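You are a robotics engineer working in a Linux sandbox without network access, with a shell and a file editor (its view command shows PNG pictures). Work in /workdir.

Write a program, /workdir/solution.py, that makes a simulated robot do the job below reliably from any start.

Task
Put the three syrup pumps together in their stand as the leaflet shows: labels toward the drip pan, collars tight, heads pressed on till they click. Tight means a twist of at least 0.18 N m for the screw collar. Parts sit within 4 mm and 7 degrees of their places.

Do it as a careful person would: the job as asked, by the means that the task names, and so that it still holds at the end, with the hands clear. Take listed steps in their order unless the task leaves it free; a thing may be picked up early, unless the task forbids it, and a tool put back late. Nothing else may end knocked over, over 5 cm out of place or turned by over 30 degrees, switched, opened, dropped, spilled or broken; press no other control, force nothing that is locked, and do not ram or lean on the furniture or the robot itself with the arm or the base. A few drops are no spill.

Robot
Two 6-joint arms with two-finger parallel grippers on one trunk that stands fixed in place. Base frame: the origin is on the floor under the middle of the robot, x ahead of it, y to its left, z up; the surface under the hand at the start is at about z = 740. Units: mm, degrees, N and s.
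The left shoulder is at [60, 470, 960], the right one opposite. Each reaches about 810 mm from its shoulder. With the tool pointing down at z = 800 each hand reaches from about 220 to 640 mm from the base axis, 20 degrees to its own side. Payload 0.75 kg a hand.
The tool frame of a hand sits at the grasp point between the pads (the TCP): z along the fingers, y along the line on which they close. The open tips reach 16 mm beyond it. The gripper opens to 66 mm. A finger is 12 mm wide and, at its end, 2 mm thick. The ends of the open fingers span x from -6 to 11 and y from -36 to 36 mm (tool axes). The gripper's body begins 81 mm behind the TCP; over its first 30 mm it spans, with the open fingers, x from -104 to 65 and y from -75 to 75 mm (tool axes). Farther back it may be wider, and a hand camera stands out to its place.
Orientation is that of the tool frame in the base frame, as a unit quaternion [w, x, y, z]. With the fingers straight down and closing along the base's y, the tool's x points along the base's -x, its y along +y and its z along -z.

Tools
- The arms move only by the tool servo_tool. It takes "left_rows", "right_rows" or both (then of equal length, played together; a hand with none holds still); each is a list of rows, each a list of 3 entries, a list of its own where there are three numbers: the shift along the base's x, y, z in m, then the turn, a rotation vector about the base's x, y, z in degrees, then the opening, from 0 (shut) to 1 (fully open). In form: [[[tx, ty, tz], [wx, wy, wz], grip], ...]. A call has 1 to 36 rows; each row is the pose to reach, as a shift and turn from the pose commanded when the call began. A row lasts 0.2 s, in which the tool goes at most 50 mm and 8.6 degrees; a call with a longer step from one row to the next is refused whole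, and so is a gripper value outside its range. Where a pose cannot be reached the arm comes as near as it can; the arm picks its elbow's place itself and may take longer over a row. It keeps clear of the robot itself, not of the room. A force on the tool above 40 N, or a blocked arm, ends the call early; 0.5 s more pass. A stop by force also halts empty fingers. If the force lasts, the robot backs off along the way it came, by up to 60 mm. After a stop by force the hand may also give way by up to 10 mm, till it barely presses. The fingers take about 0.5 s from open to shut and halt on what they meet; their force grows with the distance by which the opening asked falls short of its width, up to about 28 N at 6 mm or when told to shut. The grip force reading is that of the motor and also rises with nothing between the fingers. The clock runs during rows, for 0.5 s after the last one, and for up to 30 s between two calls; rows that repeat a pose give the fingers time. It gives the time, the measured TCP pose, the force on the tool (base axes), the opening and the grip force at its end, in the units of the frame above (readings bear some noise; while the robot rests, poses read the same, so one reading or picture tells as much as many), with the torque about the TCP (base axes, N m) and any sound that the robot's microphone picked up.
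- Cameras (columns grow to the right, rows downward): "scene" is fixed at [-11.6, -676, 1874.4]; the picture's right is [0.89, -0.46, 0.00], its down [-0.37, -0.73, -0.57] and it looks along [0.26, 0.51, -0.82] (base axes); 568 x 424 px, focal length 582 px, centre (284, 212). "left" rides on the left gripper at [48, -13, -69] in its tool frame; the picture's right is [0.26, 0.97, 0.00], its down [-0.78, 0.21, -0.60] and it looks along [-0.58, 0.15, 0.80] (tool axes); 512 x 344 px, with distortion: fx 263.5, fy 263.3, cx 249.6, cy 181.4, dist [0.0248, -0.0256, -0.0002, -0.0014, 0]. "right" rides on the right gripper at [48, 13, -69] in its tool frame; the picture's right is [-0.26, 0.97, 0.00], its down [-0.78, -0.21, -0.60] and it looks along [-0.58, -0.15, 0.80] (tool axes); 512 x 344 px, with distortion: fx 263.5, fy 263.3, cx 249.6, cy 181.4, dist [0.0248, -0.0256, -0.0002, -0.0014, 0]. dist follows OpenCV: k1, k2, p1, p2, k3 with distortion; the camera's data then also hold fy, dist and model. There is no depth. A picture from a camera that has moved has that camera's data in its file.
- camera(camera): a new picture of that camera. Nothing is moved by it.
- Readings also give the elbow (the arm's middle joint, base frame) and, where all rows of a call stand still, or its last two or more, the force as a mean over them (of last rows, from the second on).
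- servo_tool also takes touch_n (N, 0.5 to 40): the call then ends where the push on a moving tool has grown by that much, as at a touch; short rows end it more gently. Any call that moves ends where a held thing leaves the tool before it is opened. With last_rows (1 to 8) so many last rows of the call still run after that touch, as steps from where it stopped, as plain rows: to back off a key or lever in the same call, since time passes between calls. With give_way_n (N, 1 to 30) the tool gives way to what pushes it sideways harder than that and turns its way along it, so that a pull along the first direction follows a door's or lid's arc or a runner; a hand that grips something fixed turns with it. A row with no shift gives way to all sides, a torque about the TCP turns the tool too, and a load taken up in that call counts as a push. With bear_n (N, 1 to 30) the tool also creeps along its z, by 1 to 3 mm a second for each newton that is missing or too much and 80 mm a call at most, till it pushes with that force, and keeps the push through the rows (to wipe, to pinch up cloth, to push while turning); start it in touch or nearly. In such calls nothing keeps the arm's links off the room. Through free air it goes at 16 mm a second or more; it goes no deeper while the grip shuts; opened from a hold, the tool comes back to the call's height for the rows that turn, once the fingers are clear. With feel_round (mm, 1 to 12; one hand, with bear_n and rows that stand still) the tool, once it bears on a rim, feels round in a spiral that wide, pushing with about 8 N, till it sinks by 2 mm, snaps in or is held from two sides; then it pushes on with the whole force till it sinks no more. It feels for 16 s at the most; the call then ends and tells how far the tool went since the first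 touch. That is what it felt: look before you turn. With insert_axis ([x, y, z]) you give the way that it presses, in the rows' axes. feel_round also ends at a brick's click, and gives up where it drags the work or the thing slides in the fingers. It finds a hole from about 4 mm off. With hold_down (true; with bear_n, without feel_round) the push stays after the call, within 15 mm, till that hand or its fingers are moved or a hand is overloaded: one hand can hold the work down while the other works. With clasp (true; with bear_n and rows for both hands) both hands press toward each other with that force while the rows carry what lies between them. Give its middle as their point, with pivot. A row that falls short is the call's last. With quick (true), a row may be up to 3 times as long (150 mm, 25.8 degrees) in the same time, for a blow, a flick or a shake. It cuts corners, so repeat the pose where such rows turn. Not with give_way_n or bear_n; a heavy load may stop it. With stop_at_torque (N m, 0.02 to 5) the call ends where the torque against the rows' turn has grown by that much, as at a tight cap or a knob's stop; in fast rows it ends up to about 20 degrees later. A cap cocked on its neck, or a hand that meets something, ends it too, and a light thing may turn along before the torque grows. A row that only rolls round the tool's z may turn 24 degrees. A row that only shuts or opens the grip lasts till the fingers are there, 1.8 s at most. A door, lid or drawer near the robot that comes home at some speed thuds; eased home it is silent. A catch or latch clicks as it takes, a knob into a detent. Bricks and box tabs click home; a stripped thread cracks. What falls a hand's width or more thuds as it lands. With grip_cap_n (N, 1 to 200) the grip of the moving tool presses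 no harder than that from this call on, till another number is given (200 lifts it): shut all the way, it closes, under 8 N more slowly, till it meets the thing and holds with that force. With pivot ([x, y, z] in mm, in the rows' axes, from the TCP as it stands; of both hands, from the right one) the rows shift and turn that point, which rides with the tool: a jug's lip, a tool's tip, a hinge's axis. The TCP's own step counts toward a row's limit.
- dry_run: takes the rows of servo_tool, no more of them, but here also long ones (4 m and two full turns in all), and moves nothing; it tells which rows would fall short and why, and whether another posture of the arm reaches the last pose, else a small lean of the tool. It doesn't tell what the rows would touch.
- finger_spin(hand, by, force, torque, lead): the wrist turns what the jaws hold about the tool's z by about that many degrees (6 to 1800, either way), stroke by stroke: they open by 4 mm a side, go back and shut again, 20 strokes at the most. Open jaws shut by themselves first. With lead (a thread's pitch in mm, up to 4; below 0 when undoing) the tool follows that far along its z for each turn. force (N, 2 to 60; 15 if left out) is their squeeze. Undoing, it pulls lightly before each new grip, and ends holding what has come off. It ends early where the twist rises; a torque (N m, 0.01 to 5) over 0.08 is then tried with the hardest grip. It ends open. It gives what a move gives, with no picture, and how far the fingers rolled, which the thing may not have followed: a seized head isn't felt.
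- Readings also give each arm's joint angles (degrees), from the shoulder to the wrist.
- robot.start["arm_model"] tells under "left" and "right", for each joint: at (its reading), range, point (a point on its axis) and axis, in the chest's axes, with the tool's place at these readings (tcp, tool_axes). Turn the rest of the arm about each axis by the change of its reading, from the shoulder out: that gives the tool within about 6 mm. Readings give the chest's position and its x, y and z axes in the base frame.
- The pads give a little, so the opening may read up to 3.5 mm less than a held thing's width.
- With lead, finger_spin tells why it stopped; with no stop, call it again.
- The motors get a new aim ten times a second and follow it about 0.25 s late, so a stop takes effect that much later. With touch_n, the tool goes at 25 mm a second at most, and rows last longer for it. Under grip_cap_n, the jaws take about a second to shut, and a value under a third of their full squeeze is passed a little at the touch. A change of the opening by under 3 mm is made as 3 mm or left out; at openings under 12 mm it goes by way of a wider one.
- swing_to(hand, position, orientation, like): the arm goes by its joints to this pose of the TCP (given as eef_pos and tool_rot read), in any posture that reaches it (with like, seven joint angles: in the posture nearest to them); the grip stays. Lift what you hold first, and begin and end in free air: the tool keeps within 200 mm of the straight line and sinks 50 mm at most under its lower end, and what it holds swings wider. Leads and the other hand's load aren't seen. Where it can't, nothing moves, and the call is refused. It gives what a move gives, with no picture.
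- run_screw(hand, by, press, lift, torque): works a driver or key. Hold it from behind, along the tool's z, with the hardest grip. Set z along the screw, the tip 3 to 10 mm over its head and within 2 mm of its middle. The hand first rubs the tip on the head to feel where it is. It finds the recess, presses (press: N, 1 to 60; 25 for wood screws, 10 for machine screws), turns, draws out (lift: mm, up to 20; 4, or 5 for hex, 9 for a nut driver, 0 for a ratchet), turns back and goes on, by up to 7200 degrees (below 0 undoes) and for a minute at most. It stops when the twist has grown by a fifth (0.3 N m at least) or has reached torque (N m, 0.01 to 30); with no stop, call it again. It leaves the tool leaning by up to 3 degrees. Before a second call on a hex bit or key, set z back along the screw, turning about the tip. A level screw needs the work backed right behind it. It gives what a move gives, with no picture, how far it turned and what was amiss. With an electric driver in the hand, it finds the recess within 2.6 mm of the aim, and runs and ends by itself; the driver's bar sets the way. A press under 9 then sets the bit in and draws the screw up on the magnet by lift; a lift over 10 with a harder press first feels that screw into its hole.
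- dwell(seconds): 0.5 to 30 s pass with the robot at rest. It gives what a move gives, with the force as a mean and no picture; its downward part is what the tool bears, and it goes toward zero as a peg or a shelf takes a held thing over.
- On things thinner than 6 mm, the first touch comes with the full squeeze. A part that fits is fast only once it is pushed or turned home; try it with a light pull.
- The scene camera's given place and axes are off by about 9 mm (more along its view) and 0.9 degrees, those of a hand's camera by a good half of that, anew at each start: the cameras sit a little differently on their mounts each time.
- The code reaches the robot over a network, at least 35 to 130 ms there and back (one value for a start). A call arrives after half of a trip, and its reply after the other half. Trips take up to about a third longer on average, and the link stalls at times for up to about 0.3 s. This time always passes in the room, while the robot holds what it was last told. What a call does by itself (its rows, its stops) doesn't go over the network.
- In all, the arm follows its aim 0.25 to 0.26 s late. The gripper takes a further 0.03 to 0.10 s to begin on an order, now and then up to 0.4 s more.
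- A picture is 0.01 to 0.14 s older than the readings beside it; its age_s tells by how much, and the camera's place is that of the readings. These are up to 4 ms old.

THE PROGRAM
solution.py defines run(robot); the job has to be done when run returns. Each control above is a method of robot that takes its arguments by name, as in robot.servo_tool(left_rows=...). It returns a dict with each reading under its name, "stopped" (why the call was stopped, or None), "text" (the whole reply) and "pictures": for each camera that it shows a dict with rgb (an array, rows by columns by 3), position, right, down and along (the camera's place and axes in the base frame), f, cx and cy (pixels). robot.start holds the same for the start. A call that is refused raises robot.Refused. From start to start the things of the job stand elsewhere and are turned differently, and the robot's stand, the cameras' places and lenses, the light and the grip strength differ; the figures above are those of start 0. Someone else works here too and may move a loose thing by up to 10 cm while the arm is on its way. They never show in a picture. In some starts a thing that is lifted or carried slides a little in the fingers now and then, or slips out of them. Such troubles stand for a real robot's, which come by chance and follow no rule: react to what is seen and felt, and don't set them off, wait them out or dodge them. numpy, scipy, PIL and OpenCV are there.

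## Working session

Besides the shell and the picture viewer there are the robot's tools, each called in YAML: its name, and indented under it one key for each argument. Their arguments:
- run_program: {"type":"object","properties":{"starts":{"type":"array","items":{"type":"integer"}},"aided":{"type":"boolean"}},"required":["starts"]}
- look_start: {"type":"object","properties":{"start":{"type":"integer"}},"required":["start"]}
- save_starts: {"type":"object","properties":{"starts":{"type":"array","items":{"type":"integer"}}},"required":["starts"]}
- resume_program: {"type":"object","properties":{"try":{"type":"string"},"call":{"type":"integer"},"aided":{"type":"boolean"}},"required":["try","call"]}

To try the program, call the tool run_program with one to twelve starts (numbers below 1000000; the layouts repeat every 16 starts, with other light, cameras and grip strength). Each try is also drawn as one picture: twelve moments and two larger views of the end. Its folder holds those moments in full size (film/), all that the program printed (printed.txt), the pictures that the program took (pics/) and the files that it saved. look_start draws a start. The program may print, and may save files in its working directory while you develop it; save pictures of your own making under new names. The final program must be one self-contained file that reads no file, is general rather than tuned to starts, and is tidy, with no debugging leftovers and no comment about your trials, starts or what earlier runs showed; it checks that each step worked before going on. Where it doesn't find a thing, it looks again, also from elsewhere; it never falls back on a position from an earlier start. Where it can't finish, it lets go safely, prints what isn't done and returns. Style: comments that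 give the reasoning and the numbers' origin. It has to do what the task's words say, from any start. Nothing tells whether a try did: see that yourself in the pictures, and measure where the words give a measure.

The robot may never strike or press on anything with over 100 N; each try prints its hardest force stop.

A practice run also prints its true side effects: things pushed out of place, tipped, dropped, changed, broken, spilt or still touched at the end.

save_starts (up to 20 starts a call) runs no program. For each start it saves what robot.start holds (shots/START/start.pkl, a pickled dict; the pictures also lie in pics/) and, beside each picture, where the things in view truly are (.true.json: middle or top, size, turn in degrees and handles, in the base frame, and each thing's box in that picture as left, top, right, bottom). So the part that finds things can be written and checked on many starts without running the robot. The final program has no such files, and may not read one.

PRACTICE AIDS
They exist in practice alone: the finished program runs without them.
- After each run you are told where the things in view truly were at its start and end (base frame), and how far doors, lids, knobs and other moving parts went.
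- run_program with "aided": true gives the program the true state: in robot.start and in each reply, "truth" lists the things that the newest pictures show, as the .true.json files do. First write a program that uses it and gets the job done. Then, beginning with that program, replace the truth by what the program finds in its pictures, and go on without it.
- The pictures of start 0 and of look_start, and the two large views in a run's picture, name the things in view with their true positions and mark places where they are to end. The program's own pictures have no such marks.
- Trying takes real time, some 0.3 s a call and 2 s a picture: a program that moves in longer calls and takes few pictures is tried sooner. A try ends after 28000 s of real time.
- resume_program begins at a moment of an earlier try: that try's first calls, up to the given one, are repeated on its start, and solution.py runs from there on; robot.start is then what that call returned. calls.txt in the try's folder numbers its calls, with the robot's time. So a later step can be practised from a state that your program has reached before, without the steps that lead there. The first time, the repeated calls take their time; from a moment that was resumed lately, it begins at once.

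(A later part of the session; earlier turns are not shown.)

```bash
cd /workdir/dev; cat src/30_view.py src/40_world.py
```

```text
# --------------------------------------------------------------------------------------
# Fitting a shape to one picture
# --------------------------------------------------------------------------------------
FAINT = .03     # a step of 3 % in brightness per pixel counts as half an edge; grain stays below


def edge_field(logged, faint=FAINT):
    """Edge strength (0 to 1) times cosine and sine of twice the edge's angle, for each pixel."""
    gx, gy = (cv2.Sobel(logged, cv2.CV_32F, *order, scale=1 / 8) for order in ((1, 0), (0, 1)))
    ones = np.ones((1, 3), np.float32)
    xx, yy, xy = (cv2.transform(product, ones) for product in (gx * gx, gy * gy, gx * gy))
    total = xx + yy + faint ** 2
    return cv2.merge([(xx - yy) / total, 2 * xy / total])


def doubled(normal):
    return np.c_[normal[:, 0] ** 2 - normal[:, 1] ** 2, 2 * normal[:, 0] * normal[:, 1]].astype(np.float32)


def pick(image, x, y):
    return cv2.remap(image, x.astype(np.float32), y.astype(np.float32), cv2.INTER_LINEAR,
                     borderMode=cv2.BORDER_REPLICATE)


def camera_pose(picture):
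    axes = np.array([picture['right'], picture['down'], picture['along']]).T
    return frame(picture['position'], Rotation.from_matrix(axes).as_matrix())


class View:
    """One picture from a hand, with the joint angles and the opening at which it was taken."""

    def __init__(self, picture, side, q, width):
        self.side, self.q, self.width = side, q, width
        self.K = np.array([[picture['f'], 0, picture['cx']], [0, picture.get('fy', picture['f']), picture['cy']],
                           [0, 0, 1]])
        self.rgb = cv2.undistort(picture['rgb'], self.K, np.array(picture.get('dist', np.zeros(5)), float))
        # In logarithms an edge counts by its contrast, whatever the light; 40 keeps dark grain small.
        self.logged = np.log(cv2.GaussianBlur(self.rgb.astype(np.float32), (0, 0), .6) + 40)
        self.field = None
        self.mask()

    def mask(self, mount=None):
        """Leave out the picture's border and, given the camera's pose on the hand, the fingers."""
        self.free = np.zeros(self.rgb.shape[:2], np.uint8)
        self.free[5:-5, 5:-5] = 1
        for finger in [] if mount is None else finger_sections(self.width):
            for pair in zip(finger, finger[1:]):
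                hull = cv2.convexHull(np.round(self.project(mount, np.vstack(pair))).astype(np.int32))
                cv2.fillConvexPoly(self.free, hull, 0)
                cv2.polylines(self.free, [hull], True, 0, 8)

    def project(self, camera, points):
        p = (points - camera[:3, 3]) @ camera[:3, :3]
        return p[:, :2] / np.maximum(p[:, 2:], 5) * np.diag(self.K)[:2] + self.K[:2, 2]

    def shows(self, camera, points):
        u, v = np.clip(np.round(self.project(camera, points)), 0, np.array(self.free.shape[::-1]) - 1).astype(int).T
        return (self.free[v, u] > 0) & ((points - camera[:3, 3]) @ camera[:3, 2] > 20)

    def unhidden(self, camera, points, others):
        seen = self.shows(camera, points)
        for shape, pose in others:
            back = inv(pose)
            if seen.any():
                seen[seen] = ~shape.hides(app(back, camera[:3, 3]), app(back, points[seen]), grown=.7)
        return seen

    def colours(self, camera, points):
        u = self.project(camera, points)
        return pick(self.rgb, u[:, :1], u[:, 1:])[:, 0].astype(float)

    def steps(self, u, normal, span):
        """Offset along the normal, and strength, of the likeliest edge near each point."""
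        reach = int(2 * span + 2)
        k = np.arange(-reach - 1, reach + 1.1, .5)
        lines = u[:, None] + normal[:, None] * k[:, None]
        aside = (normal[:, ::-1] * [1.5, -1.5])[:, None]
        profile = sum(pick(self.logged, *np.moveaxis(lines + g * aside, -1, 0)) for g in (-1, 0, 1)) / 3
        slope = norm(profile[:, 3:] - profile[:, :-3]) / 1.5
        before, at, after = slope[:, :-2], slope[:, 1:-1], slope[:, 2:]
        offset = k[2:-3] + .25 + .25 * np.clip((after - before) / np.maximum(2 * at - after - before, 1e-6), -1, 1)
        strength = ((at >= before) & (at > after)) * at ** 2 / (at ** 2 + FAINT ** 2)
        best = np.arange(len(u)), (strength / (1 + (offset / span) ** 2)).argmax(1)
        return offset[best], strength[best]


class Fit:
    """Where a shape lies in a view, given a guess of its pose and that guess's covariance.

    `move` nudges the guess onto the picture; `weight` and `pull` are the picture's own part
    of the normal equations; `share` of the `count` visible edge points lie on an edge; `seen`
    is 1 where all of the shape, or plenty of a large one, is in sight.
    """

    def __init__(self, view, camera, shape, pose, cover, others=()):
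        self.view, self.camera, self.shape, self.pose, self.others = view, camera, shape, pose, others
        self.cover, self.move, self.share, self.count, self.seen, self.doubt = cover, np.zeros(6), 0., 0, 0., 0.
        if not self.choose():
            return
        self.doubt = doubt = self.pixels(cover)
        if doubt > 2.5:
            self.move = search([self], cover)
        stiff = np.linalg.inv(cover)
        for span, anew in ((3., doubt > 2.5), (2., False), (1.4, doubt > 1), (1., False), (.8, False)):
            if anew and not self.choose():
                return
            self.align(stiff, span)

    @property
    def grade(self):
        """About 1 where the thing is, about a half where it is not."""
        return self.share / self.shape.crisp

    @property
    def good(self):
        """The wider the search was, the more edges match by chance."""
        return self.grade > .66 + .2 * np.clip((self.doubt - 3) / 12, 0, 1)

    def choose(self):
        """Take up to 300 of the edge points that can be seen at the present pose."""
        pose = nudge(self.pose, self.move)
        points, along, group = self.shape.outline(app(inv(pose), self.camera[:3, 3]))
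        seen = np.flatnonzero(self.view.unhidden(self.camera, app(pose, points), self.others))
        self.seen = min(len(seen) / np.clip(len(points), 1, 350), 1)
        seen = seen[::len(seen) // 300 + 1]
        self.points, self.along, self.group, self.count = points[seen], along[seen], group[seen], len(seen)
        if self.count < 15:
            self.count = 0
            return False
        self.place()
        return True

    def place(self):
        """Where the points fall in the picture, and how they move there with the pose."""
        pose = nudge(self.pose, self.move)
        world = app(pose, self.points)
        self.u = self.view.project(self.camera, world)
        tangent = unit(self.view.project(self.camera, app(pose, self.points + .2 * self.along)) - self.u)
        self.normal = tangent[:, ::-1] * [1, -1]
        R = self.camera[:3, :3]
        p = (world - self.camera[:3, 3]) @ R
        self.scale = self.view.K[0, 0] / p[:, 2]
        slide = (R.T[:2] - (p[:, :2] / p[:, 2:])[..., None] * R[:, 2]) * self.scale[:, None, None]
        swing = np.radians(np.cross((world - pose[:3, 3])[:, None], slide))
        swing -= self.shape.round * (swing @ pose[:3, 2:3]) * pose[:3, 2]       # a round thing's spin does not show
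        self.motion = np.concatenate([slide, swing], axis=2)

    def pixels(self, cover):
        """How far the points may be off in the picture, for this covariance of the pose."""
        return np.sqrt(np.einsum('nai,ij,naj->', self.motion, cover, self.motion) / self.count)

    def scores(self, moves, blur):
        """For each move, how well the points would lie on a blurred edge picture."""
        view, few = self.view, slice(None, None, self.count // 120 + 1)
        if view.field is None:
            view.field = edge_field(view.logged) * view.free[..., None]
        u = self.u[few] + ((moves - self.move) @ self.motion[few].reshape(-1, 6).T).reshape(len(moves), -1, 2)
        found = pick(cv2.GaussianBlur(view.field, (0, 0), blur), u[..., 0], u[..., 1])
        return (found * doubled(self.normal[few])).sum(2).mean(1)

    def align(self, stiff, span):
        offset, strength = self.view.steps(self.u, self.normal, span)
        J = np.einsum('na,nai->ni', self.normal, self.motion)
        offset = offset + J @ self.move
        for _ in range(3):
            miss = offset - J @ self.move
            trust = strength / (1 + (miss / (.7 * span)) ** 2)
            # All points of one edge share its errors: 0.3 px in the picture, 0.12 mm in the model.
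            company = np.bincount(self.group, trust)[self.group]
            w = trust / (.5 ** 2 + company * (.3 ** 2 + (.12 * self.scale) ** 2))
            self.weight, self.pull = J.T @ (J * w[:, None]), J.T @ (w * offset)
            self.move = np.linalg.solve(self.weight + stiff, self.pull)
        self.hit = strength * (np.abs(offset - J @ self.move) < .8 + .25 * self.scale)
        self.share = self.hit.mean()
        self.place()


def search(fits, cover):
    """The move that suits some fits of one thing best: many are tried, then ever more finely round the best."""
    rng, root = np.random.default_rng(0), np.linalg.cholesky(cover).T
    doubts, shares = np.array([(fit.pixels(cover), fit.seen) for fit in fits]).T
    best, spread = np.zeros((1, 6)), 1.3
    while True:
        count = 3000 if doubts.max() * spread > 8 or len(fits) > 1 else 600
        tries = np.vstack([best, best[rng.integers(len(best), size=count)] + spread * rng.standard_normal((count, 6))])
        scores = [fit.scores(tries @ root, np.clip(doubt * spread / 7, 1., 4.)) for fit, doubt in zip(fits, doubts)]
        best = tries[np.argsort(.002 * (tries ** 2).sum(1) - shares @ scores / shares.sum())[:12 * len(fits)]]
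        if doubts.max() * spread < 3 / len(fits):
            return best[0] @ root
        spread /= 2.5 ** (1 / len(fits))


def joint_grade(fits):
    """A little of nothing is counted in, so that a glimpse alone never convinces."""
    return sum(fit.grade * fit.seen for fit in fits) / (sum(fit.seen for fit in fits) + .1)


# --------------------------------------------------------------------------------------
# What the program believes: the arms' reading errors and the pose of each thing
# --------------------------------------------------------------------------------------
SYRUPS = ('honey', 'mustard', 'molasses')       # the leaflet's order, from the pan's side left to right
PLAY = np.array([.5, .5, .3, .2, .2, .7])       # how closely a part lies where its base holds it, in mm and degrees
LOST = [30, 30, 15, 10, 10, 20]                 # so much doubt that the pictures alone decide


class Thing:
    def __init__(self, name, slot):
        self.name, self.kind = name, 'bottle' if name in SYRUPS else name
        self.shape, self.slot = SHAPES[self.kind], slot
        self.lost = True            # its place is not known
        self.misses = 0             # pictures in a row that should have shown it and did not
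        self.faces = np.zeros(4)    # of a bottle: the evidence for the label on each face
        self.pose = np.eye(4)       # in the base frame, or in the tool frame while it is held
        self.holder = None          # the side of the hand that holds it
        self.base = None            # the thing that it sits in or on
        self.firm = False           # known to stand level, or to be seated on its base
        self.fast = False           # screwed tight, clicked on or built upon, and never to be lifted again
        self.shunned = 0.           # an extra cost for grips like those that failed where it now lies
        self.bumped = False         # it has struck something while held
        self.sought = False         # the last search for it was in vain

    @property
    def middle(self):
        return app(self.pose, self.shape.middle)

    @property
    def squared(self):
        """The pose to grip it by: a pan that leans a little is taken as if level, and the pads right it."""
        if self.kind == 'pan' and tilt_of(self.pose) < 12:
            return upright(*self.pose[:3, 3], yaw_of(self.pose))
        return self.pose

    @property
    def leeway(self):
        """How it may have moved unnoticed; between the pads it slides along them, and swings only after a bump."""
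        if self.holder:
            return np.array([3, .3, 4, 1, 9 if self.bumped else 1, 5])
        turn = min(np.degrees(4 / self.shape.reach), 6)
        if self.firm:
            return 2 * PLAY if self.base else np.array([4, 4, .4, .2, .2, turn])
        return np.array([3, 3, 3, 4, 4, turn])

    def whereabouts(self):
        """Poses near which it may lie, the likeliest first, each with how far off it may be."""
        if tilt_of(self.pose) < 8 and not self.firm:
            yield upright(*self.pose[:3, 3], yaw_of(self.pose)), self.leeway * [1, 1, .2, .05, .05, 1]
        yield self.pose, self.leeway
        yield self.pose, 2.5 * self.leeway
        if self.kind == 'head' and not self.base:       # from afar it looks much the same whichever side is up
            for roll in (180, 90, -90):
                yield self.pose @ frame(11 * UP) @ spin(1, roll) @ frame(-11 * UP), np.array([5, 5, 8, 15, 15, 15])


class Body:
    """One arm's geometry with the errors of its readings.

    The errors are an offset for each joint, a shift of the whole arm, the camera's shift and
    turn on its mount, and a small part of the joint offsets that wanders with the posture.
    """
    OFFSETS, SHIFT, MOUNT, WANDER = slice(0, 6), slice(6, 9), slice(9, 15), slice(15, 21)
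    # The hand lies "mostly 2 to 6 degrees" off, most of it at the wrist; the camera is
    # off by some mm, more along its view, and by half a degree.
    DOUBT = np.array([1, 1.2, 1.5, 2.5, 2.5, 2.5, 5, 5, 6, 3.5, 3.5, 9, .5, .5, .5] + [.06] * 6)

    def __init__(self, start, side, slot):
        self.side, self.slot = side, slot
        self.links = Linkage(start, side)
        self.errors = np.zeros(21)
        self.q = self.seen_at = self.links.read(start, side)
        self.nominal = inv(self.links.forward(self.q)[0]) @ camera_pose(start['pictures'][side])

    @property
    def offsets(self):
        return self.errors[self.OFFSETS] + self.errors[self.WANDER]

    @property
    def mount(self):
        d = self.errors[self.MOUNT]
        return self.nominal @ frame(d[:3], rot(d[3:]))

    def tool(self, q=None):
        """Where the tool truly is at these readings."""
        return shifted(self.links.forward((self.q if q is None else q) + self.offsets)[0], self.errors[self.SHIFT])

    def solve(self, T):
        """The readings at which the tool truly has this pose."""
        return self.links.inverse(shifted(T, -self.errors[self.SHIFT])) - self.offsets


class World:
    """A Kalman filter over both arms' errors and all things' poses, fed by the edges in pictures."""

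    def __init__(self, start):
        self.bodies = {side: Body(start, side, slice(21 * i, 21 * i + 21)) for i, side in enumerate(('left', 'right'))}
        names = ('stand', 'board', 'rack', 'pan', 'grate') + SYRUPS + ('pump', 'collar', 'head') * 3
        self.things = [Thing(name, slice(42 + 6 * i, 48 + 6 * i)) for i, name in enumerate(names)]
        self.P = np.diag(np.r_[Body.DOUBT, Body.DOUBT, LOST * len(names)] ** 2)
        self.wood = {}      # the board's colour in each camera
        for pump, x in zip(self.all('pump'), (-50, 0, 50)):
            self.put(pump, frame((x, 0, 8)), [1, 1, .5, .5, .5, .01], base=self.all('rack')[0])
            pump.lost = pump.firm = True

    def put(self, thing, pose, doubt, holder=None, base=None, hand=None):
        """Start a thing afresh at a pose, to within these standard deviations from the hand or else its base."""
        thing.pose, thing.holder, thing.base = pose, holder, base
        thing.lost, thing.firm, thing.bumped, thing.misses, thing.shunned = False, False, False, 0, 0.
        G = np.eye(len(self.P))
        G[thing.slot] = self.hand_motion(hand, hand.q, pose[:3, 3]) if hand else 0
        if base:
            G[thing.slot, base.slot] = carry(pose[:3, 3] - base.pose[:3, 3])
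        self.P = G @ self.P @ G.T
        self.P[thing.slot, thing.slot] += np.diag(np.square(doubt))

    def move(self, thing, pose):
        """The thing has turned up at another pose, and what sits on it has gone along."""
        change = pose @ inv(thing.pose)
        for other in self.load_of(thing):
            other.pose, other.lost, other.misses = change @ other.pose, False, 0

    def lose(self, thing):
        thing.pose, thing.holder, thing.base, thing.firm = self.where(thing), None, None, False
        thing.faces[:] = 0
        self.loosen(thing, LOST)
        for other in self.load_of(thing):
            other.lost = True

    def all(self, kind):
        return [thing for thing in self.things if kind in (thing.kind, thing.name)]

    def known(self):
        return [thing for thing in self.things if not thing.lost]

    def in_place(self):
        return [thing for thing in self.known() if not thing.holder]

    def where(self, thing):
        return self.bodies[thing.holder].tool() @ thing.pose if thing.holder else thing.pose

    def load_of(self, thing):
        """The thing and all that sits on it."""
        return [thing] + [t for other in self.things if other.base is thing for t in self.load_of(other)]

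    def loosen(self, thing, doubt):
        """The thing may have moved by so much, and what sits on it along with it."""
        G, pivot = np.zeros((len(self.P), 6)), PAD if thing.holder else thing.pose[:3, 3]
        for other in self.load_of(thing):
            G[other.slot] = carry(other.pose[:3, 3] - pivot) * doubt
        self.P += G @ G.T

    def hand_motion(self, body, q, at):
        """How the errors shift and turn the hand at a point."""
        H = np.zeros((6, len(self.P)))
        own = H[:, body.slot]
        own[:, body.OFFSETS] = own[:, body.WANDER] = body.links.jacobian(q + body.offsets, at - body.errors[body.SHIFT])
        own[:3, body.SHIFT] = np.eye(3)
        return H

    def mount_motion(self, body, camera, at):
        H = np.zeros((6, len(self.P)))
        H[:, body.slot][:, body.MOUNT] = carry(at - camera[:3, 3]) @ np.kron(np.eye(2), camera[:3, :3])
        return H

    def camera(self, view):
        body = self.bodies[view.side]
        return body.tool(view.q) @ body.mount

    def fit(self, view, shape, pose, doubt=np.zeros(6), thing=None, believed=True, screens=()):
        """Fit a shape at a pose with some doubt; if the pose is `believed`, with the filter's doubt on top."""
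        body, camera, at = self.bodies[view.side], self.camera(view), pose[:3, 3]
        H = -self.hand_motion(body, view.q, at) - self.mount_motion(body, camera, at)
        if thing and thing.holder:
            holder = self.bodies[thing.holder]
            H += self.hand_motion(holder, holder.q, at)
            H[:, thing.slot] = np.kron(np.eye(2), holder.tool()[:3, :3])
        elif thing:
            H[:, thing.slot] = np.eye(6)
        cover = believed * H @ self.P @ H.T + np.diag(np.square(doubt) + 1e-4)
        fit = Fit(view, camera, shape, pose, cover, self.in_front(camera, shape, pose, thing) + list(screens))
        fit.H = H
        return fit

    def in_front(self, camera, shape, pose, but=None):
        """The things that may hide some of a shape from a camera."""
        def cone(shape, pose):
            sight = app(pose, shape.middle) - camera[:3, 3]
            return unit(sight), np.arcsin(min(shape.reach / norm(sight), 1))
        axis, half = cone(shape, pose)
        others = [(t.shape, self.where(t)) for t in self.known() if t is not but]
        return [other for other, (a, h) in zip(others, (cone(*o) for o in others))
                if np.arccos(np.clip(a @ axis, -1, 1)) < half + h]

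    def update(self, H, weight, pull):
        PH = self.P @ H.T
        gain = PH @ np.linalg.inv(np.eye(len(H)) + weight @ H @ PH)
        change = gain @ pull
        self.P -= gain @ weight @ PH.T
        self.P = (self.P + self.P.T) / 2
        for body in self.bodies.values():
            body.errors += change[body.slot]
        for thing in self.things:
            thing.pose = nudge(thing.pose, change[thing.slot])

    def pin(self, thing, pose, doubt):
        """Take it as known that the thing has this pose, on its base if any, to within these standard deviations."""
        H, thing.firm = np.eye(len(self.P))[thing.slot], True
        if thing.base:
            H[:, thing.base.slot] = -carry(thing.pose[:3, 3] - thing.base.pose[:3, 3])
        weight = np.diag(1 / np.square(doubt))
        self.update(H, weight, weight @ gap(pose, thing.pose))

    def ground(self, point):
        """The height of the board or the table under a point, and how far away the board's edge is."""
        beyond = (np.abs(app(inv(self.things[1].pose), point)) - SHAPES['board'].high)[:2].max()
        return BOARD if beyond < 4 else TABLE, abs(beyond)

    def level(self, thing):
        """What stands about upright on the ground is exactly level and at the ground's height."""
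        foot, reach = thing.pose[:3, 3], thing.shape.reach
        height, margin = self.ground(foot)
        # Astride the board's edge a thing leans by at least twice this limit.
        limit = 8 if margin > (10 if height == BOARD else reach) else min(8, 200 / reach)
        propped = any(other.shape.distance(app(inv(other.pose), foot)) < 6 for other in self.in_place()
                      if other.kind != 'board' and other not in self.load_of(thing))
        if thing.base or propped or tilt_of(thing.pose) > limit or abs(foot[2] - height) > 14:
            return
        if abs(foot[2] - height) > 3.5 + 2.5 * np.sqrt(self.P[thing.slot, thing.slot][2, 2]):
            self.loosen(thing, [4, 4, 8, 4, 4, 1])      # too far off to be blamed on the arm
        self.pin(thing, upright(*foot[:2], height, yaw_of(thing.pose)), [1e3, 1e3, .2, .1, .1, 1e3])

    def adopt(self, thing, fits):
        """Take in several fits of a thing at once."""
        fits = [fit for fit in fits if fit.good]
        if fits:
            self.update(np.vstack([fit.H for fit in fits]), block_diag(*[fit.weight for fit in fits]),
                        np.concatenate([fit.pull for fit in fits]))
        self.level(thing)
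        for fit in fits * (thing.kind == 'bottle'):
            self.see_label(fit.view, thing)

    def measure(self, thing, views):
        """Whether one pose of a thing suits several views; in a single one, any parallel edge may pass for its own."""
        def fits_at(part, pose):
            fits = [self.fit(view, part.shape, pose, .7 * PLAY, part, believed=False) for view in views]
            return [fit for fit in fits if fit.count]

        tries = []
        for pose, leeway in thing.whereabouts():
            fits = fits_at(thing, pose)
            for width in (1, .4, .12) if leeway[0] > 4 else (1, .3):
                if fits:
                    pose = nudge(pose, search(fits, np.diag((width * leeway) ** 2)))
                    fits = fits_at(thing, pose)
            tries.append((joint_grade(fits) * (len(fits) > 1) - .03 * min(len(tries), 2), pose, fits, leeway))
            if max(found[0] for found in tries) > .93 - .02 * len(tries):
                break
        grade, pose, fits, leeway = max(tries, key=lambda found: found[0])
        # Bottles hide and shade much of their stand, so they vouch for it.
        vouching = [fit for bottle in self.all('bottle') if bottle.base is thing
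                    for fit in fits_at(bottle, pose @ inv(thing.pose) @ bottle.pose)]
        if max(grade, (grade + joint_grade(vouching)) / 2) < (.67 if thing.kind == 'pump' and thing.base else .74):
            return False        # the lower bar is for a pump, of which little shows above its base
        self.move(thing, pose)
        self.loosen(thing, np.minimum(leeway, thing.leeway))
        self.adopt(thing, fits)
        thing.firm |= bool(thing.base) and leeway[3] < 1
        return True

    def see_fingers(self, view):
        """The fingers' outline tells how the camera sits on the hand."""
        body = self.bodies[view.side]
        view.mask()
        H = -self.mount_motion(body, body.mount, np.zeros(3))
        fit = Fit(view, body.mount, finger_edges(view.width), np.eye(4), H @ self.P @ H.T + 1e-4 * np.eye(6))
        view.field = None
        if fit.share > .7:
            self.update(H, fit.weight, fit.pull)

    def see(self, view, things=None):
        """Correct everything by one picture; gives the fit of each thing that it should show."""
        body = self.bodies[view.side]
        # The wandering part is forgotten over some 25 degrees of travel, and a little at each picture.
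        keep = min(.97, np.exp(-norm(view.q - body.seen_at) / 25))
        body.seen_at = view.q
        wander = np.arange(len(self.P))[body.slot][body.WANDER]
        body.errors[body.WANDER] *= keep
        self.P[wander] *= keep
        self.P[:, wander] *= keep
        self.P[wander, wander] += (1 - keep ** 2) * body.DOUBT[body.WANDER] ** 2
        view.mask(body.mount)
        fits = {}
        # Large things first: they steady the camera's pose for the small ones.
        for thing in sorted(self.known() if things is None else things, key=lambda t: (t.kind == 'board', -t.shape.reach)):
            fit = self.fit(view, thing.shape, self.where(thing), thing=thing)
            # So little of a held pan shows, and that so close up, that it would only mislead.
            if not fit.count or (thing.holder and thing.kind == 'pan'):
                continue
            clear = (fit.seen > .5 or thing.holder) and fit.scale.mean() > .7
            if clear and fit.grade < .92 and thing.kind != 'board':
                before = self.P.copy()
                self.loosen(thing, thing.leeway)
                wider = self.fit(view, thing.shape, self.where(thing), thing=thing)
                better = wider.grade > max(fit.grade + .1, .85 if thing.holder else .9)
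                fit, self.P = (wider, self.P) if better else (fit, before)
            fits[thing] = fit
            if fit.good and (fit.grade > .8 or not thing.holder):
                self.update(fit.H, fit.weight, fit.pull)
                thing.misses = 0
                if thing.kind == 'bottle':
                    self.see_label(view, thing)
            elif clear:
                thing.misses += 1
        return fits

    def see_label(self, view, bottle):
        """No syrup has any blue in it, so the white label stands out from the face below it in blue."""
        camera, pose = self.camera(view), self.where(bottle)
        others = self.in_front(camera, bottle.shape, pose, bottle)
        for face in range(4):
            T = pose @ spin(2, 90 * face)
            points = app(T, lattice([-25], [29, 33, 41, 44, 53, 56], np.linspace(-16, 16, 6))[:, [2, 0, 1]])
            sight = camera[:3, 3] - points.mean(0)
            facing = -unit(sight) @ T[:3, 1]
            shown = view.unhidden(camera, points, others)
            if facing > .25 and norm(sight) < 420 and shown[:12].mean() > .45 and shown[12:].mean() > .45:
                blue = view.colours(camera, points)[:, 2] / self.wood[view.side][2]
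                step = np.median(blue[12:][shown[12:]]) - np.median(blue[:12][shown[:12]])
                # A label makes 0.4 to 1 of the board's blue, a bare face about none.
                bottle.faces[face] += np.clip((step - .28) * 9, -2.5, 4) * min(2 * facing, 1) * shown.mean()
```

```bash
cd /workdir/dev; cat src/45_find.py src/50_arm.py
```

```text
# --------------------------------------------------------------------------------------
# Finding things whose place is not known
# --------------------------------------------------------------------------------------
def resting(kind, *turns):
    """The pose of a thing that lies on the plane z = 0 after turns about x, y and z."""
    T = np.eye(4)
    for axis, degrees in turns:
        T = T @ spin(axis, degrees)
    return raised(T, -app(T, SHAPES[kind].skin)[:, 2].min())


# Upright first. A pump lies on its flange and the end of its tube, a head on its side and its spout.
RESTS = {kind: [np.eye(4)] for kind in SHAPES}
RESTS['bottle'] += [resting('bottle', (0, 90))]
RESTS['pump'] = [resting('pump', (0, 83))]
RESTS['collar'] += [resting('collar', (0, 90)), resting('collar', (0, 180))]
RESTS['head'] += [resting('head', (1, 90), (2, 11)), resting('head', (1, -90), (2, -11)), resting('head', (1, 180))]
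PERIODS = {'stand': 360, 'head': 360, 'pump': 360}      # the others look the same after half a turn

# Colours against the board's, as logarithms: brightness, green over red, blue over red.
DARK, PALE = (-1.15, .05, .28), (.05, .09, .37)
COLOURS = {'head': DARK, 'grate': DARK, 'collar': PALE, 'pan': PALE, 'pump': PALE, 'rack': PALE,
           'stand': (-1., .19, .6), 'honey': (-.7, -.44, -1.3), 'mustard': (-.36, -.04, -1.), 'molasses': (-1.4, -.26, -.38)}
COLOUR_SPREAD = (.6, .2, .35)


class Search:
    """Looks for things in some views of a patch of the table.

    Each view is laid flat on planes at many heights. On the plane at an edge's true height
    all views agree on it, and there a thing's level edges can be matched at every place and turn.
    """
    CELL, STEP = 2., 4.

    def __init__(self, world, views, low, high):
        self.world, self.views = world, [(view, world.camera(view)) for view in views]
        self.low, self.size = np.array(low), tuple(int(n) for n in np.subtract(high, low) / self.CELL)
        self.layers = {}

    def layer(self, level):
        if level not in self.layers:
            plane = np.c_[self.CELL * np.eye(4, 2), np.r_[self.low, TABLE + level * self.STEP, 1]]
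            total, count = np.zeros(self.size[::-1] + (2,), np.float32), .7
            for view, camera in self.views:
                M = view.K @ inv(camera)[:3] @ plane
                flat, free = (cv2.warpPerspective(image, M, self.size, flags=cv2.WARP_INVERSE_MAP | cv2.INTER_LINEAR)
                              for image in (view.logged, view.free))
                depth = M[2, 0] * np.arange(self.size[0]) + M[2, 1] * np.arange(self.size[1])[:, None] + M[2, 2]
                # Beyond half a metre a pixel is larger than a cell.
                weight = (free * (depth > 0) * np.clip((520 - depth) / 200, 0, 1)).astype(np.float32)
                total += edge_field(flat, .04) * weight[..., None]
                count = count + weight
            self.layers[level] = total / np.atleast_3d(count)
        return self.layers[level]

    def match(self, points, along):
        """How well edge points with these directions fit, for each place in the patch."""
        (w, h), score = self.size, np.zeros(self.size[::-1], np.float32)
        cells = np.round((points - TABLE * UP) / [self.CELL, self.CELL, self.STEP]).astype(int)
        for (i, j, level), way in zip(cells, -doubled(along) / len(points)):
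            if abs(i) < w and abs(j) < h:
                part = self.layer(level)[max(j, 0):h + min(j, 0), max(i, 0):w + min(i, 0)]
                score[max(-j, 0):h - max(j, 0), max(-i, 0):w - max(i, 0)] += cv2.transform(part, way[None])
        return score

    def guesses(self, kind, rest, heights):
        """The poses, resting so on one of these heights, at which the most edges show; best first."""
        shape, found = SHAPES[kind], []
        points, along, _ = shape.outline(app(inv(rest), app(rest, shape.middle) + 600 * UP))
        along = along @ rest[:3, :3].T
        level = np.flatnonzero(np.abs(along[:, 2]) < .5)
        level = level[np.linspace(0, len(level) - 1, min(len(level), 70)).astype(int)]
        # From one turn to the next the thing's ends move by two cells.
        turns = np.arange(0, PERIODS.get(kind, 180), np.degrees(2 * self.CELL / shape.reach))
        for height in heights:
            best, which = np.full(self.size[::-1], -1, np.float32), np.zeros(self.size[::-1])
            for turn in turns:
                T = upright(0, 0, height, turn)
                score = self.match(app(T @ rest, points[level]), unit(along[level, :2]) @ T[:2, :2].T)
                which[score > best] = turn
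                best = np.maximum(best, score)
            for j, i in np.argwhere((best == cv2.dilate(best, np.ones((7, 7)))) & (best > .35 * best.max())):
                found.append((best[j, i], upright(*self.low + self.CELL * np.array([i, j]), height, which[j, i]) @ rest))
        return [pose for _, pose in sorted(found, key=lambda guess: -guess[0])[:300]]

    def nearest(self, shape, pose):
        """Up to six views that show the thing, nearest first."""
        points = app(pose, shape.skin)
        distances = [norm(camera[:3, 3] - points.mean(0)) for _, camera in self.views]
        return [self.views[i] for i in np.argsort(distances) if distances[i] < 400 + shape.reach
                and self.views[i][0].shows(self.views[i][1], points).mean() > min(.3, 30 / shape.reach)][:6]

    def possible(self, thing, pose):
        """Whether a thing at this pose would rest on something, cut into nothing and have its colour."""
        name, shape = thing.name, thing.shape
        if name not in COLOURS:
            return True
        points = app(pose, shape.skin)
        column, gaps = np.vstack([points + UP * h for h in (0, 4, 8, 12)]), [np.inf]
        for other in self.world.in_place():
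            if other.kind == thing.kind and norm(other.middle - app(pose, shape.middle)) < 24:
                return False    # that is the other one once more
            if other.kind != 'board' and norm(other.middle - points.mean(0)) < other.shape.reach + shape.reach + 5:
                gaps += [other.shape.distance(app(inv(other.pose), column)).min(),
                         shape.distance(app(inv(pose) @ other.pose, other.shape.skin)).min()]
        foot = points[:, 2].min()
        if min(gaps) < -3 or foot < TABLE - 12 or (foot > BOARD + 9 and min(gaps) > 6):
            return False
        if name == 'stand' and len(self.world.load_of(thing)) > 1:
            return True
        inside, misfits = .3 * points.mean(0) + .7 * points, []
        for view, camera in self.nearest(shape, pose):
            shown = view.shows(camera, inside)
            if shown.any():
                red, green, blue = np.median(view.colours(camera, inside[shown]), 0) / self.world.wood[view.side] + .01
                tone = np.log([(red + green + blue) / 3, green / red, blue / red])
                misfits.append(norm((tone - COLOURS[name]) / COLOUR_SPREAD))
        # In some of the views another thing may stand in front.
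        return len(misfits) > 0 and np.percentile(misfits, 30) < 1.2

    def fits(self, thing, pose, doubt, **options):
        """Fits to the nearest views, with what sits on the thing taken along."""
        load = [(other.shape, pose @ inv(thing.pose) @ other.pose) for other in self.world.load_of(thing)[1:]]
        fits = [self.world.fit(view, thing.shape, pose, doubt, screens=load, **options)
                for view, _ in self.nearest(thing.shape, pose)]
        return [fit for fit in fits if fit.count]

    def confirm(self, thing, pose):
        """Fit a guess to the nearest views together; gives its grade and the pose."""
        world, shape = self.world, thing.shape
        doubt = np.repeat([3., min(np.degrees(6 / shape.reach), 10)], 3)
        for narrowing in (1, 1, .4, .1):
            fits = self.fits(thing, pose, doubt * narrowing)
            weight, pull = np.diag(doubt ** -2), np.zeros(6)
            for fit in fits:
                trust = np.linalg.inv(np.eye(6) + fit.weight @ fit.H @ world.P @ fit.H.T) * fit.share ** 2
                weight, pull = weight + trust @ fit.weight, pull + trust @ fit.pull
            pose = nudge(pose, np.linalg.solve(weight, pull))
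        # A pose that hovers or is sunk in has probably taken one parallel edge for another.
        return joint_grade(fits) - .01 * np.clip(abs(self.hover(thing, pose)) - 6, 0, 10), pose

    def hover(self, thing, pose):
        """How high above the ground a thing at this pose would be; at the board's edge there is no telling."""
        height, margin = self.world.ground(app(pose, thing.shape.middle))
        return (app(pose, thing.shape.skin)[:, 2].min() - height) * (margin > 12)

    def find(self, thing, heights):
        """The likeliest poses of a thing, each with its grade, best first."""
        found = []
        for rest in RESTS[thing.kind]:
            guesses = (pose for pose in self.guesses(thing.kind, rest, heights)
                       if self.hover(thing, pose) > -5 and self.possible(thing, pose))
            found += [self.confirm(thing, pose) for pose in itertools.islice(guesses, 8)]
        return sorted(found, key=lambda match: -match[0])


# --------------------------------------------------------------------------------------
# Moving a soft arm to within a fraction of a millimetre
# --------------------------------------------------------------------------------------
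OPEN = 66.


class Arm:
    """Aims each joint past its target by what sag and friction will take away again."""
    STIFFNESS = np.radians([200, 285, 227, 60, 60, 20])     # N m per degree

    def __init__(self, robot, body):
        self.robot, self.body, self.side, self.links = robot, body, body.side, body.links
        self.opening = OPEN
        self.held, self.grasp = None, 0.    # the thing in the fingers, and their opening as they took it
        self.parked = False
        self.take(robot.start)
        self.resume()

    def resume(self):
        """At the start and after a stop, the arm hangs at rest under its command."""
        self.aim = self.body.q + self.sag(self.body.q)      # the commanded pose, as joint angles
        self.way = np.zeros(6)                              # how each joint last moved
        self.bias = self.free_bias = np.zeros(6)            # the lag that no model explains: now, and in free air

    def take(self, reply):
        self.body.q = self.links.read(reply, self.side)
        self.width = reply[self.side + '_gripper_width']
        self.reply = reply

    @property
    def empty(self):
        """Whether the fingers have closed further than what they took would let them."""
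        return self.width < self.grasp - min(4, .6 * self.grasp)

    def stretch(self, q):
        a, b = self.links.lengths[:2] * np.sin(np.radians([q[1] + self.links.crook, q[1] + q[2]]))
        return (a + b - 450) / 100

    def sag(self, q):
        return np.array([0, -.58, .1, 0, 0, 0]) * self.stretch(q) - [0, .8, .4, 0, 0, 0]

    def friction(self, q):
        """Half of each joint's dead band, taken a little small so that a reversal never overshoots."""
        return .85 * np.array([.27, .77 + .16 * self.stretch(q), .3, .15, .08, .3])

    def follow(self, path, force=0., **options):
        """Run through joint angles, one to a row, and end pushing down with a force."""
        aims, last = [self.aim], self.body.q
        for i, q in enumerate(path):
            moving = np.abs(q - last) > .06
            self.way, last = np.where(moving, np.sign(q - last), self.way), np.where(moving, q, last)
            push = np.degrees(self.links.jacobian(q)[2]) * -1e-3 * np.ravel(force)[min(i, np.size(force) - 1)]
            aim = q + self.bias + self.sag(q) + self.friction(q) * self.way + push / self.STIFFNESS
            aims += self.rows(aims[-1], aim)
        # The robot solves for its joints anew only when 0.4 degrees or 1 mm are missing;
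        # a last row that rolls by more than that makes it take up the whole aim.
        aims.insert(-1, aims[-1] - [0, 0, 0, 0, 0, .85 * (self.way[5] or 1)])
        aims = np.array(aims)
        while len(aims) > 1:
            # A call has 36 rows at most, and its turns are told from where it began, so they stay well under 180.
            turns = [norm(self.step(aims[0], aim)[3:]) for aim in aims[1:37]]
            count = int(np.cumprod(np.less(turns, 120)).sum())
            self.send(aims[1:count + 1], **options)
            aims = aims[count:]

    def step(self, a, b):
        return gap(self.links.forward(b)[0], self.links.forward(a)[0])

    def rows(self, a, b):
        """The way between two aims in steps within a row's limits of 50 mm and 8.6 degrees."""
        step = self.step(a, b)
        if norm(step[:3]) < 44 and norm(step[3:]) < 7 and norm(b - a) < 30:
            return [b]
        return self.rows(a, (a + b) / 2) + self.rows((a + b) / 2, b)

    def send(self, aims, **options):
        steps = [self.step(self.aim, aim) for aim in aims]
        rows = [[(d[:3] / 1000).tolist(), d[3:].tolist(), self.opening / OPEN] for d in steps]
        try:
            self.take(self.robot.servo_tool(**{self.side + '_rows': rows}, **options))
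        except self.robot.Refused as refusal:
            raise Trouble(str(refusal))
        self.aim = aims[-1]
        stopped = self.reply['stopped']
        if stopped and 'torque grew' not in stopped:
            self.resume()
            raise Trouble(stopped)

    def set_fingers(self, opening, **options):
        self.opening = min(opening, OPEN)
        self.send([self.aim], **options)

    def relax(self):
        """Aim at the middle of each joint's dead band: the hand then stays put and presses on nothing."""
        self.way = np.zeros(6)
        self.follow([self.body.q])

    def roll(self, by, step, **options):
        """Turn the last joint alone, so many degrees to a row."""
        start, rows = self.aim, int(np.ceil(abs(by) / step))
        for aims in np.array_split(np.linspace(start, start + [0, 0, 0, 0, 0, by], rows + 1)[1:],
                                   int(max(rows / 36.1, abs(by) / 160)) + 1):
            self.send(aims, **options)
            if self.reply['stopped']:
                self.aim = np.r_[start[:5], self.body.q[5]]
                break

    def twist(self):
        """The torque of the last joint in N m, as the mean of some readings."""
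        moments = [self.reply[self.side + '_moment']]
        moments += [self.robot.dwell(seconds=.5)[self.side + '_moment'] for _ in range(2)]
        return -np.mean(moments, 0) @ self.pose()[:3, 2]

    def pose(self):
        return self.body.tool()

    def glide(self, goal, pace=6., learn=True, **options):
        """A straight move at `pace` mm a row, slowing at the end so that the joints do not swing on."""
        start = self.pose()
        d = gap(goal, start)
        rows = int(max(norm(d[:3]) / pace, norm(d[3:]) / 3)) + 1
        shares = np.sin(np.linspace(0, np.pi / 2, rows + rows // 2 + 1)[1:])
        path = self.body.solve(np.array([nudge(start, d * share) for share in shares]))
        self.follow(path, **options)
        if learn:
            self.learn(path[-1])

    def learn(self, wanted, free=False):
        """Aim off by the last miss. Near things it may be a touch, so there the push is kept to some 10 N."""
        # Each move ends 0.1 to 0.2 degrees astray by chance, so a small miss is only half believed.
        miss = wanted - self.body.q
        bias = self.bias + np.clip(miss, -2, 2) * np.where(np.abs(miss) > .35, .85, .5)
        self.free_bias = bias if free else self.free_bias
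        self.bias = np.clip(bias, self.free_bias - .9, self.free_bias + .9)

    def settle(self, goal, within=1., points=np.zeros((1, 3)), tries=6):
        """Come down to a pose until some points that ride with the hand are within so many mm sideways.

        Each joint takes a short run-up the way it will go on, so its friction has no slack left.
        """
        q = self.body.solve(goal)
        back = self.body.solve(raised(goal, 6)) - q
        back = np.sign(back + 1e-3) * np.maximum(np.abs(back), .35)
        bias, blocked = self.bias, 0
        for _ in range(tries):
            self.follow([q + back * share for share in (1, 1, .5, .15, 0)])
            self.learn(q)
            miss = app(goal, points) - app(self.pose(), points)
            if norm(miss[:, :2]).max() < within and np.abs(miss[:, 2]).max() < 2 and norm(gap(goal, self.pose())[3:]) < 1:
                return
            blocked += miss[:, 2].mean() < -2.5
            if blocked == 3:
                self.bias = bias
                return
```

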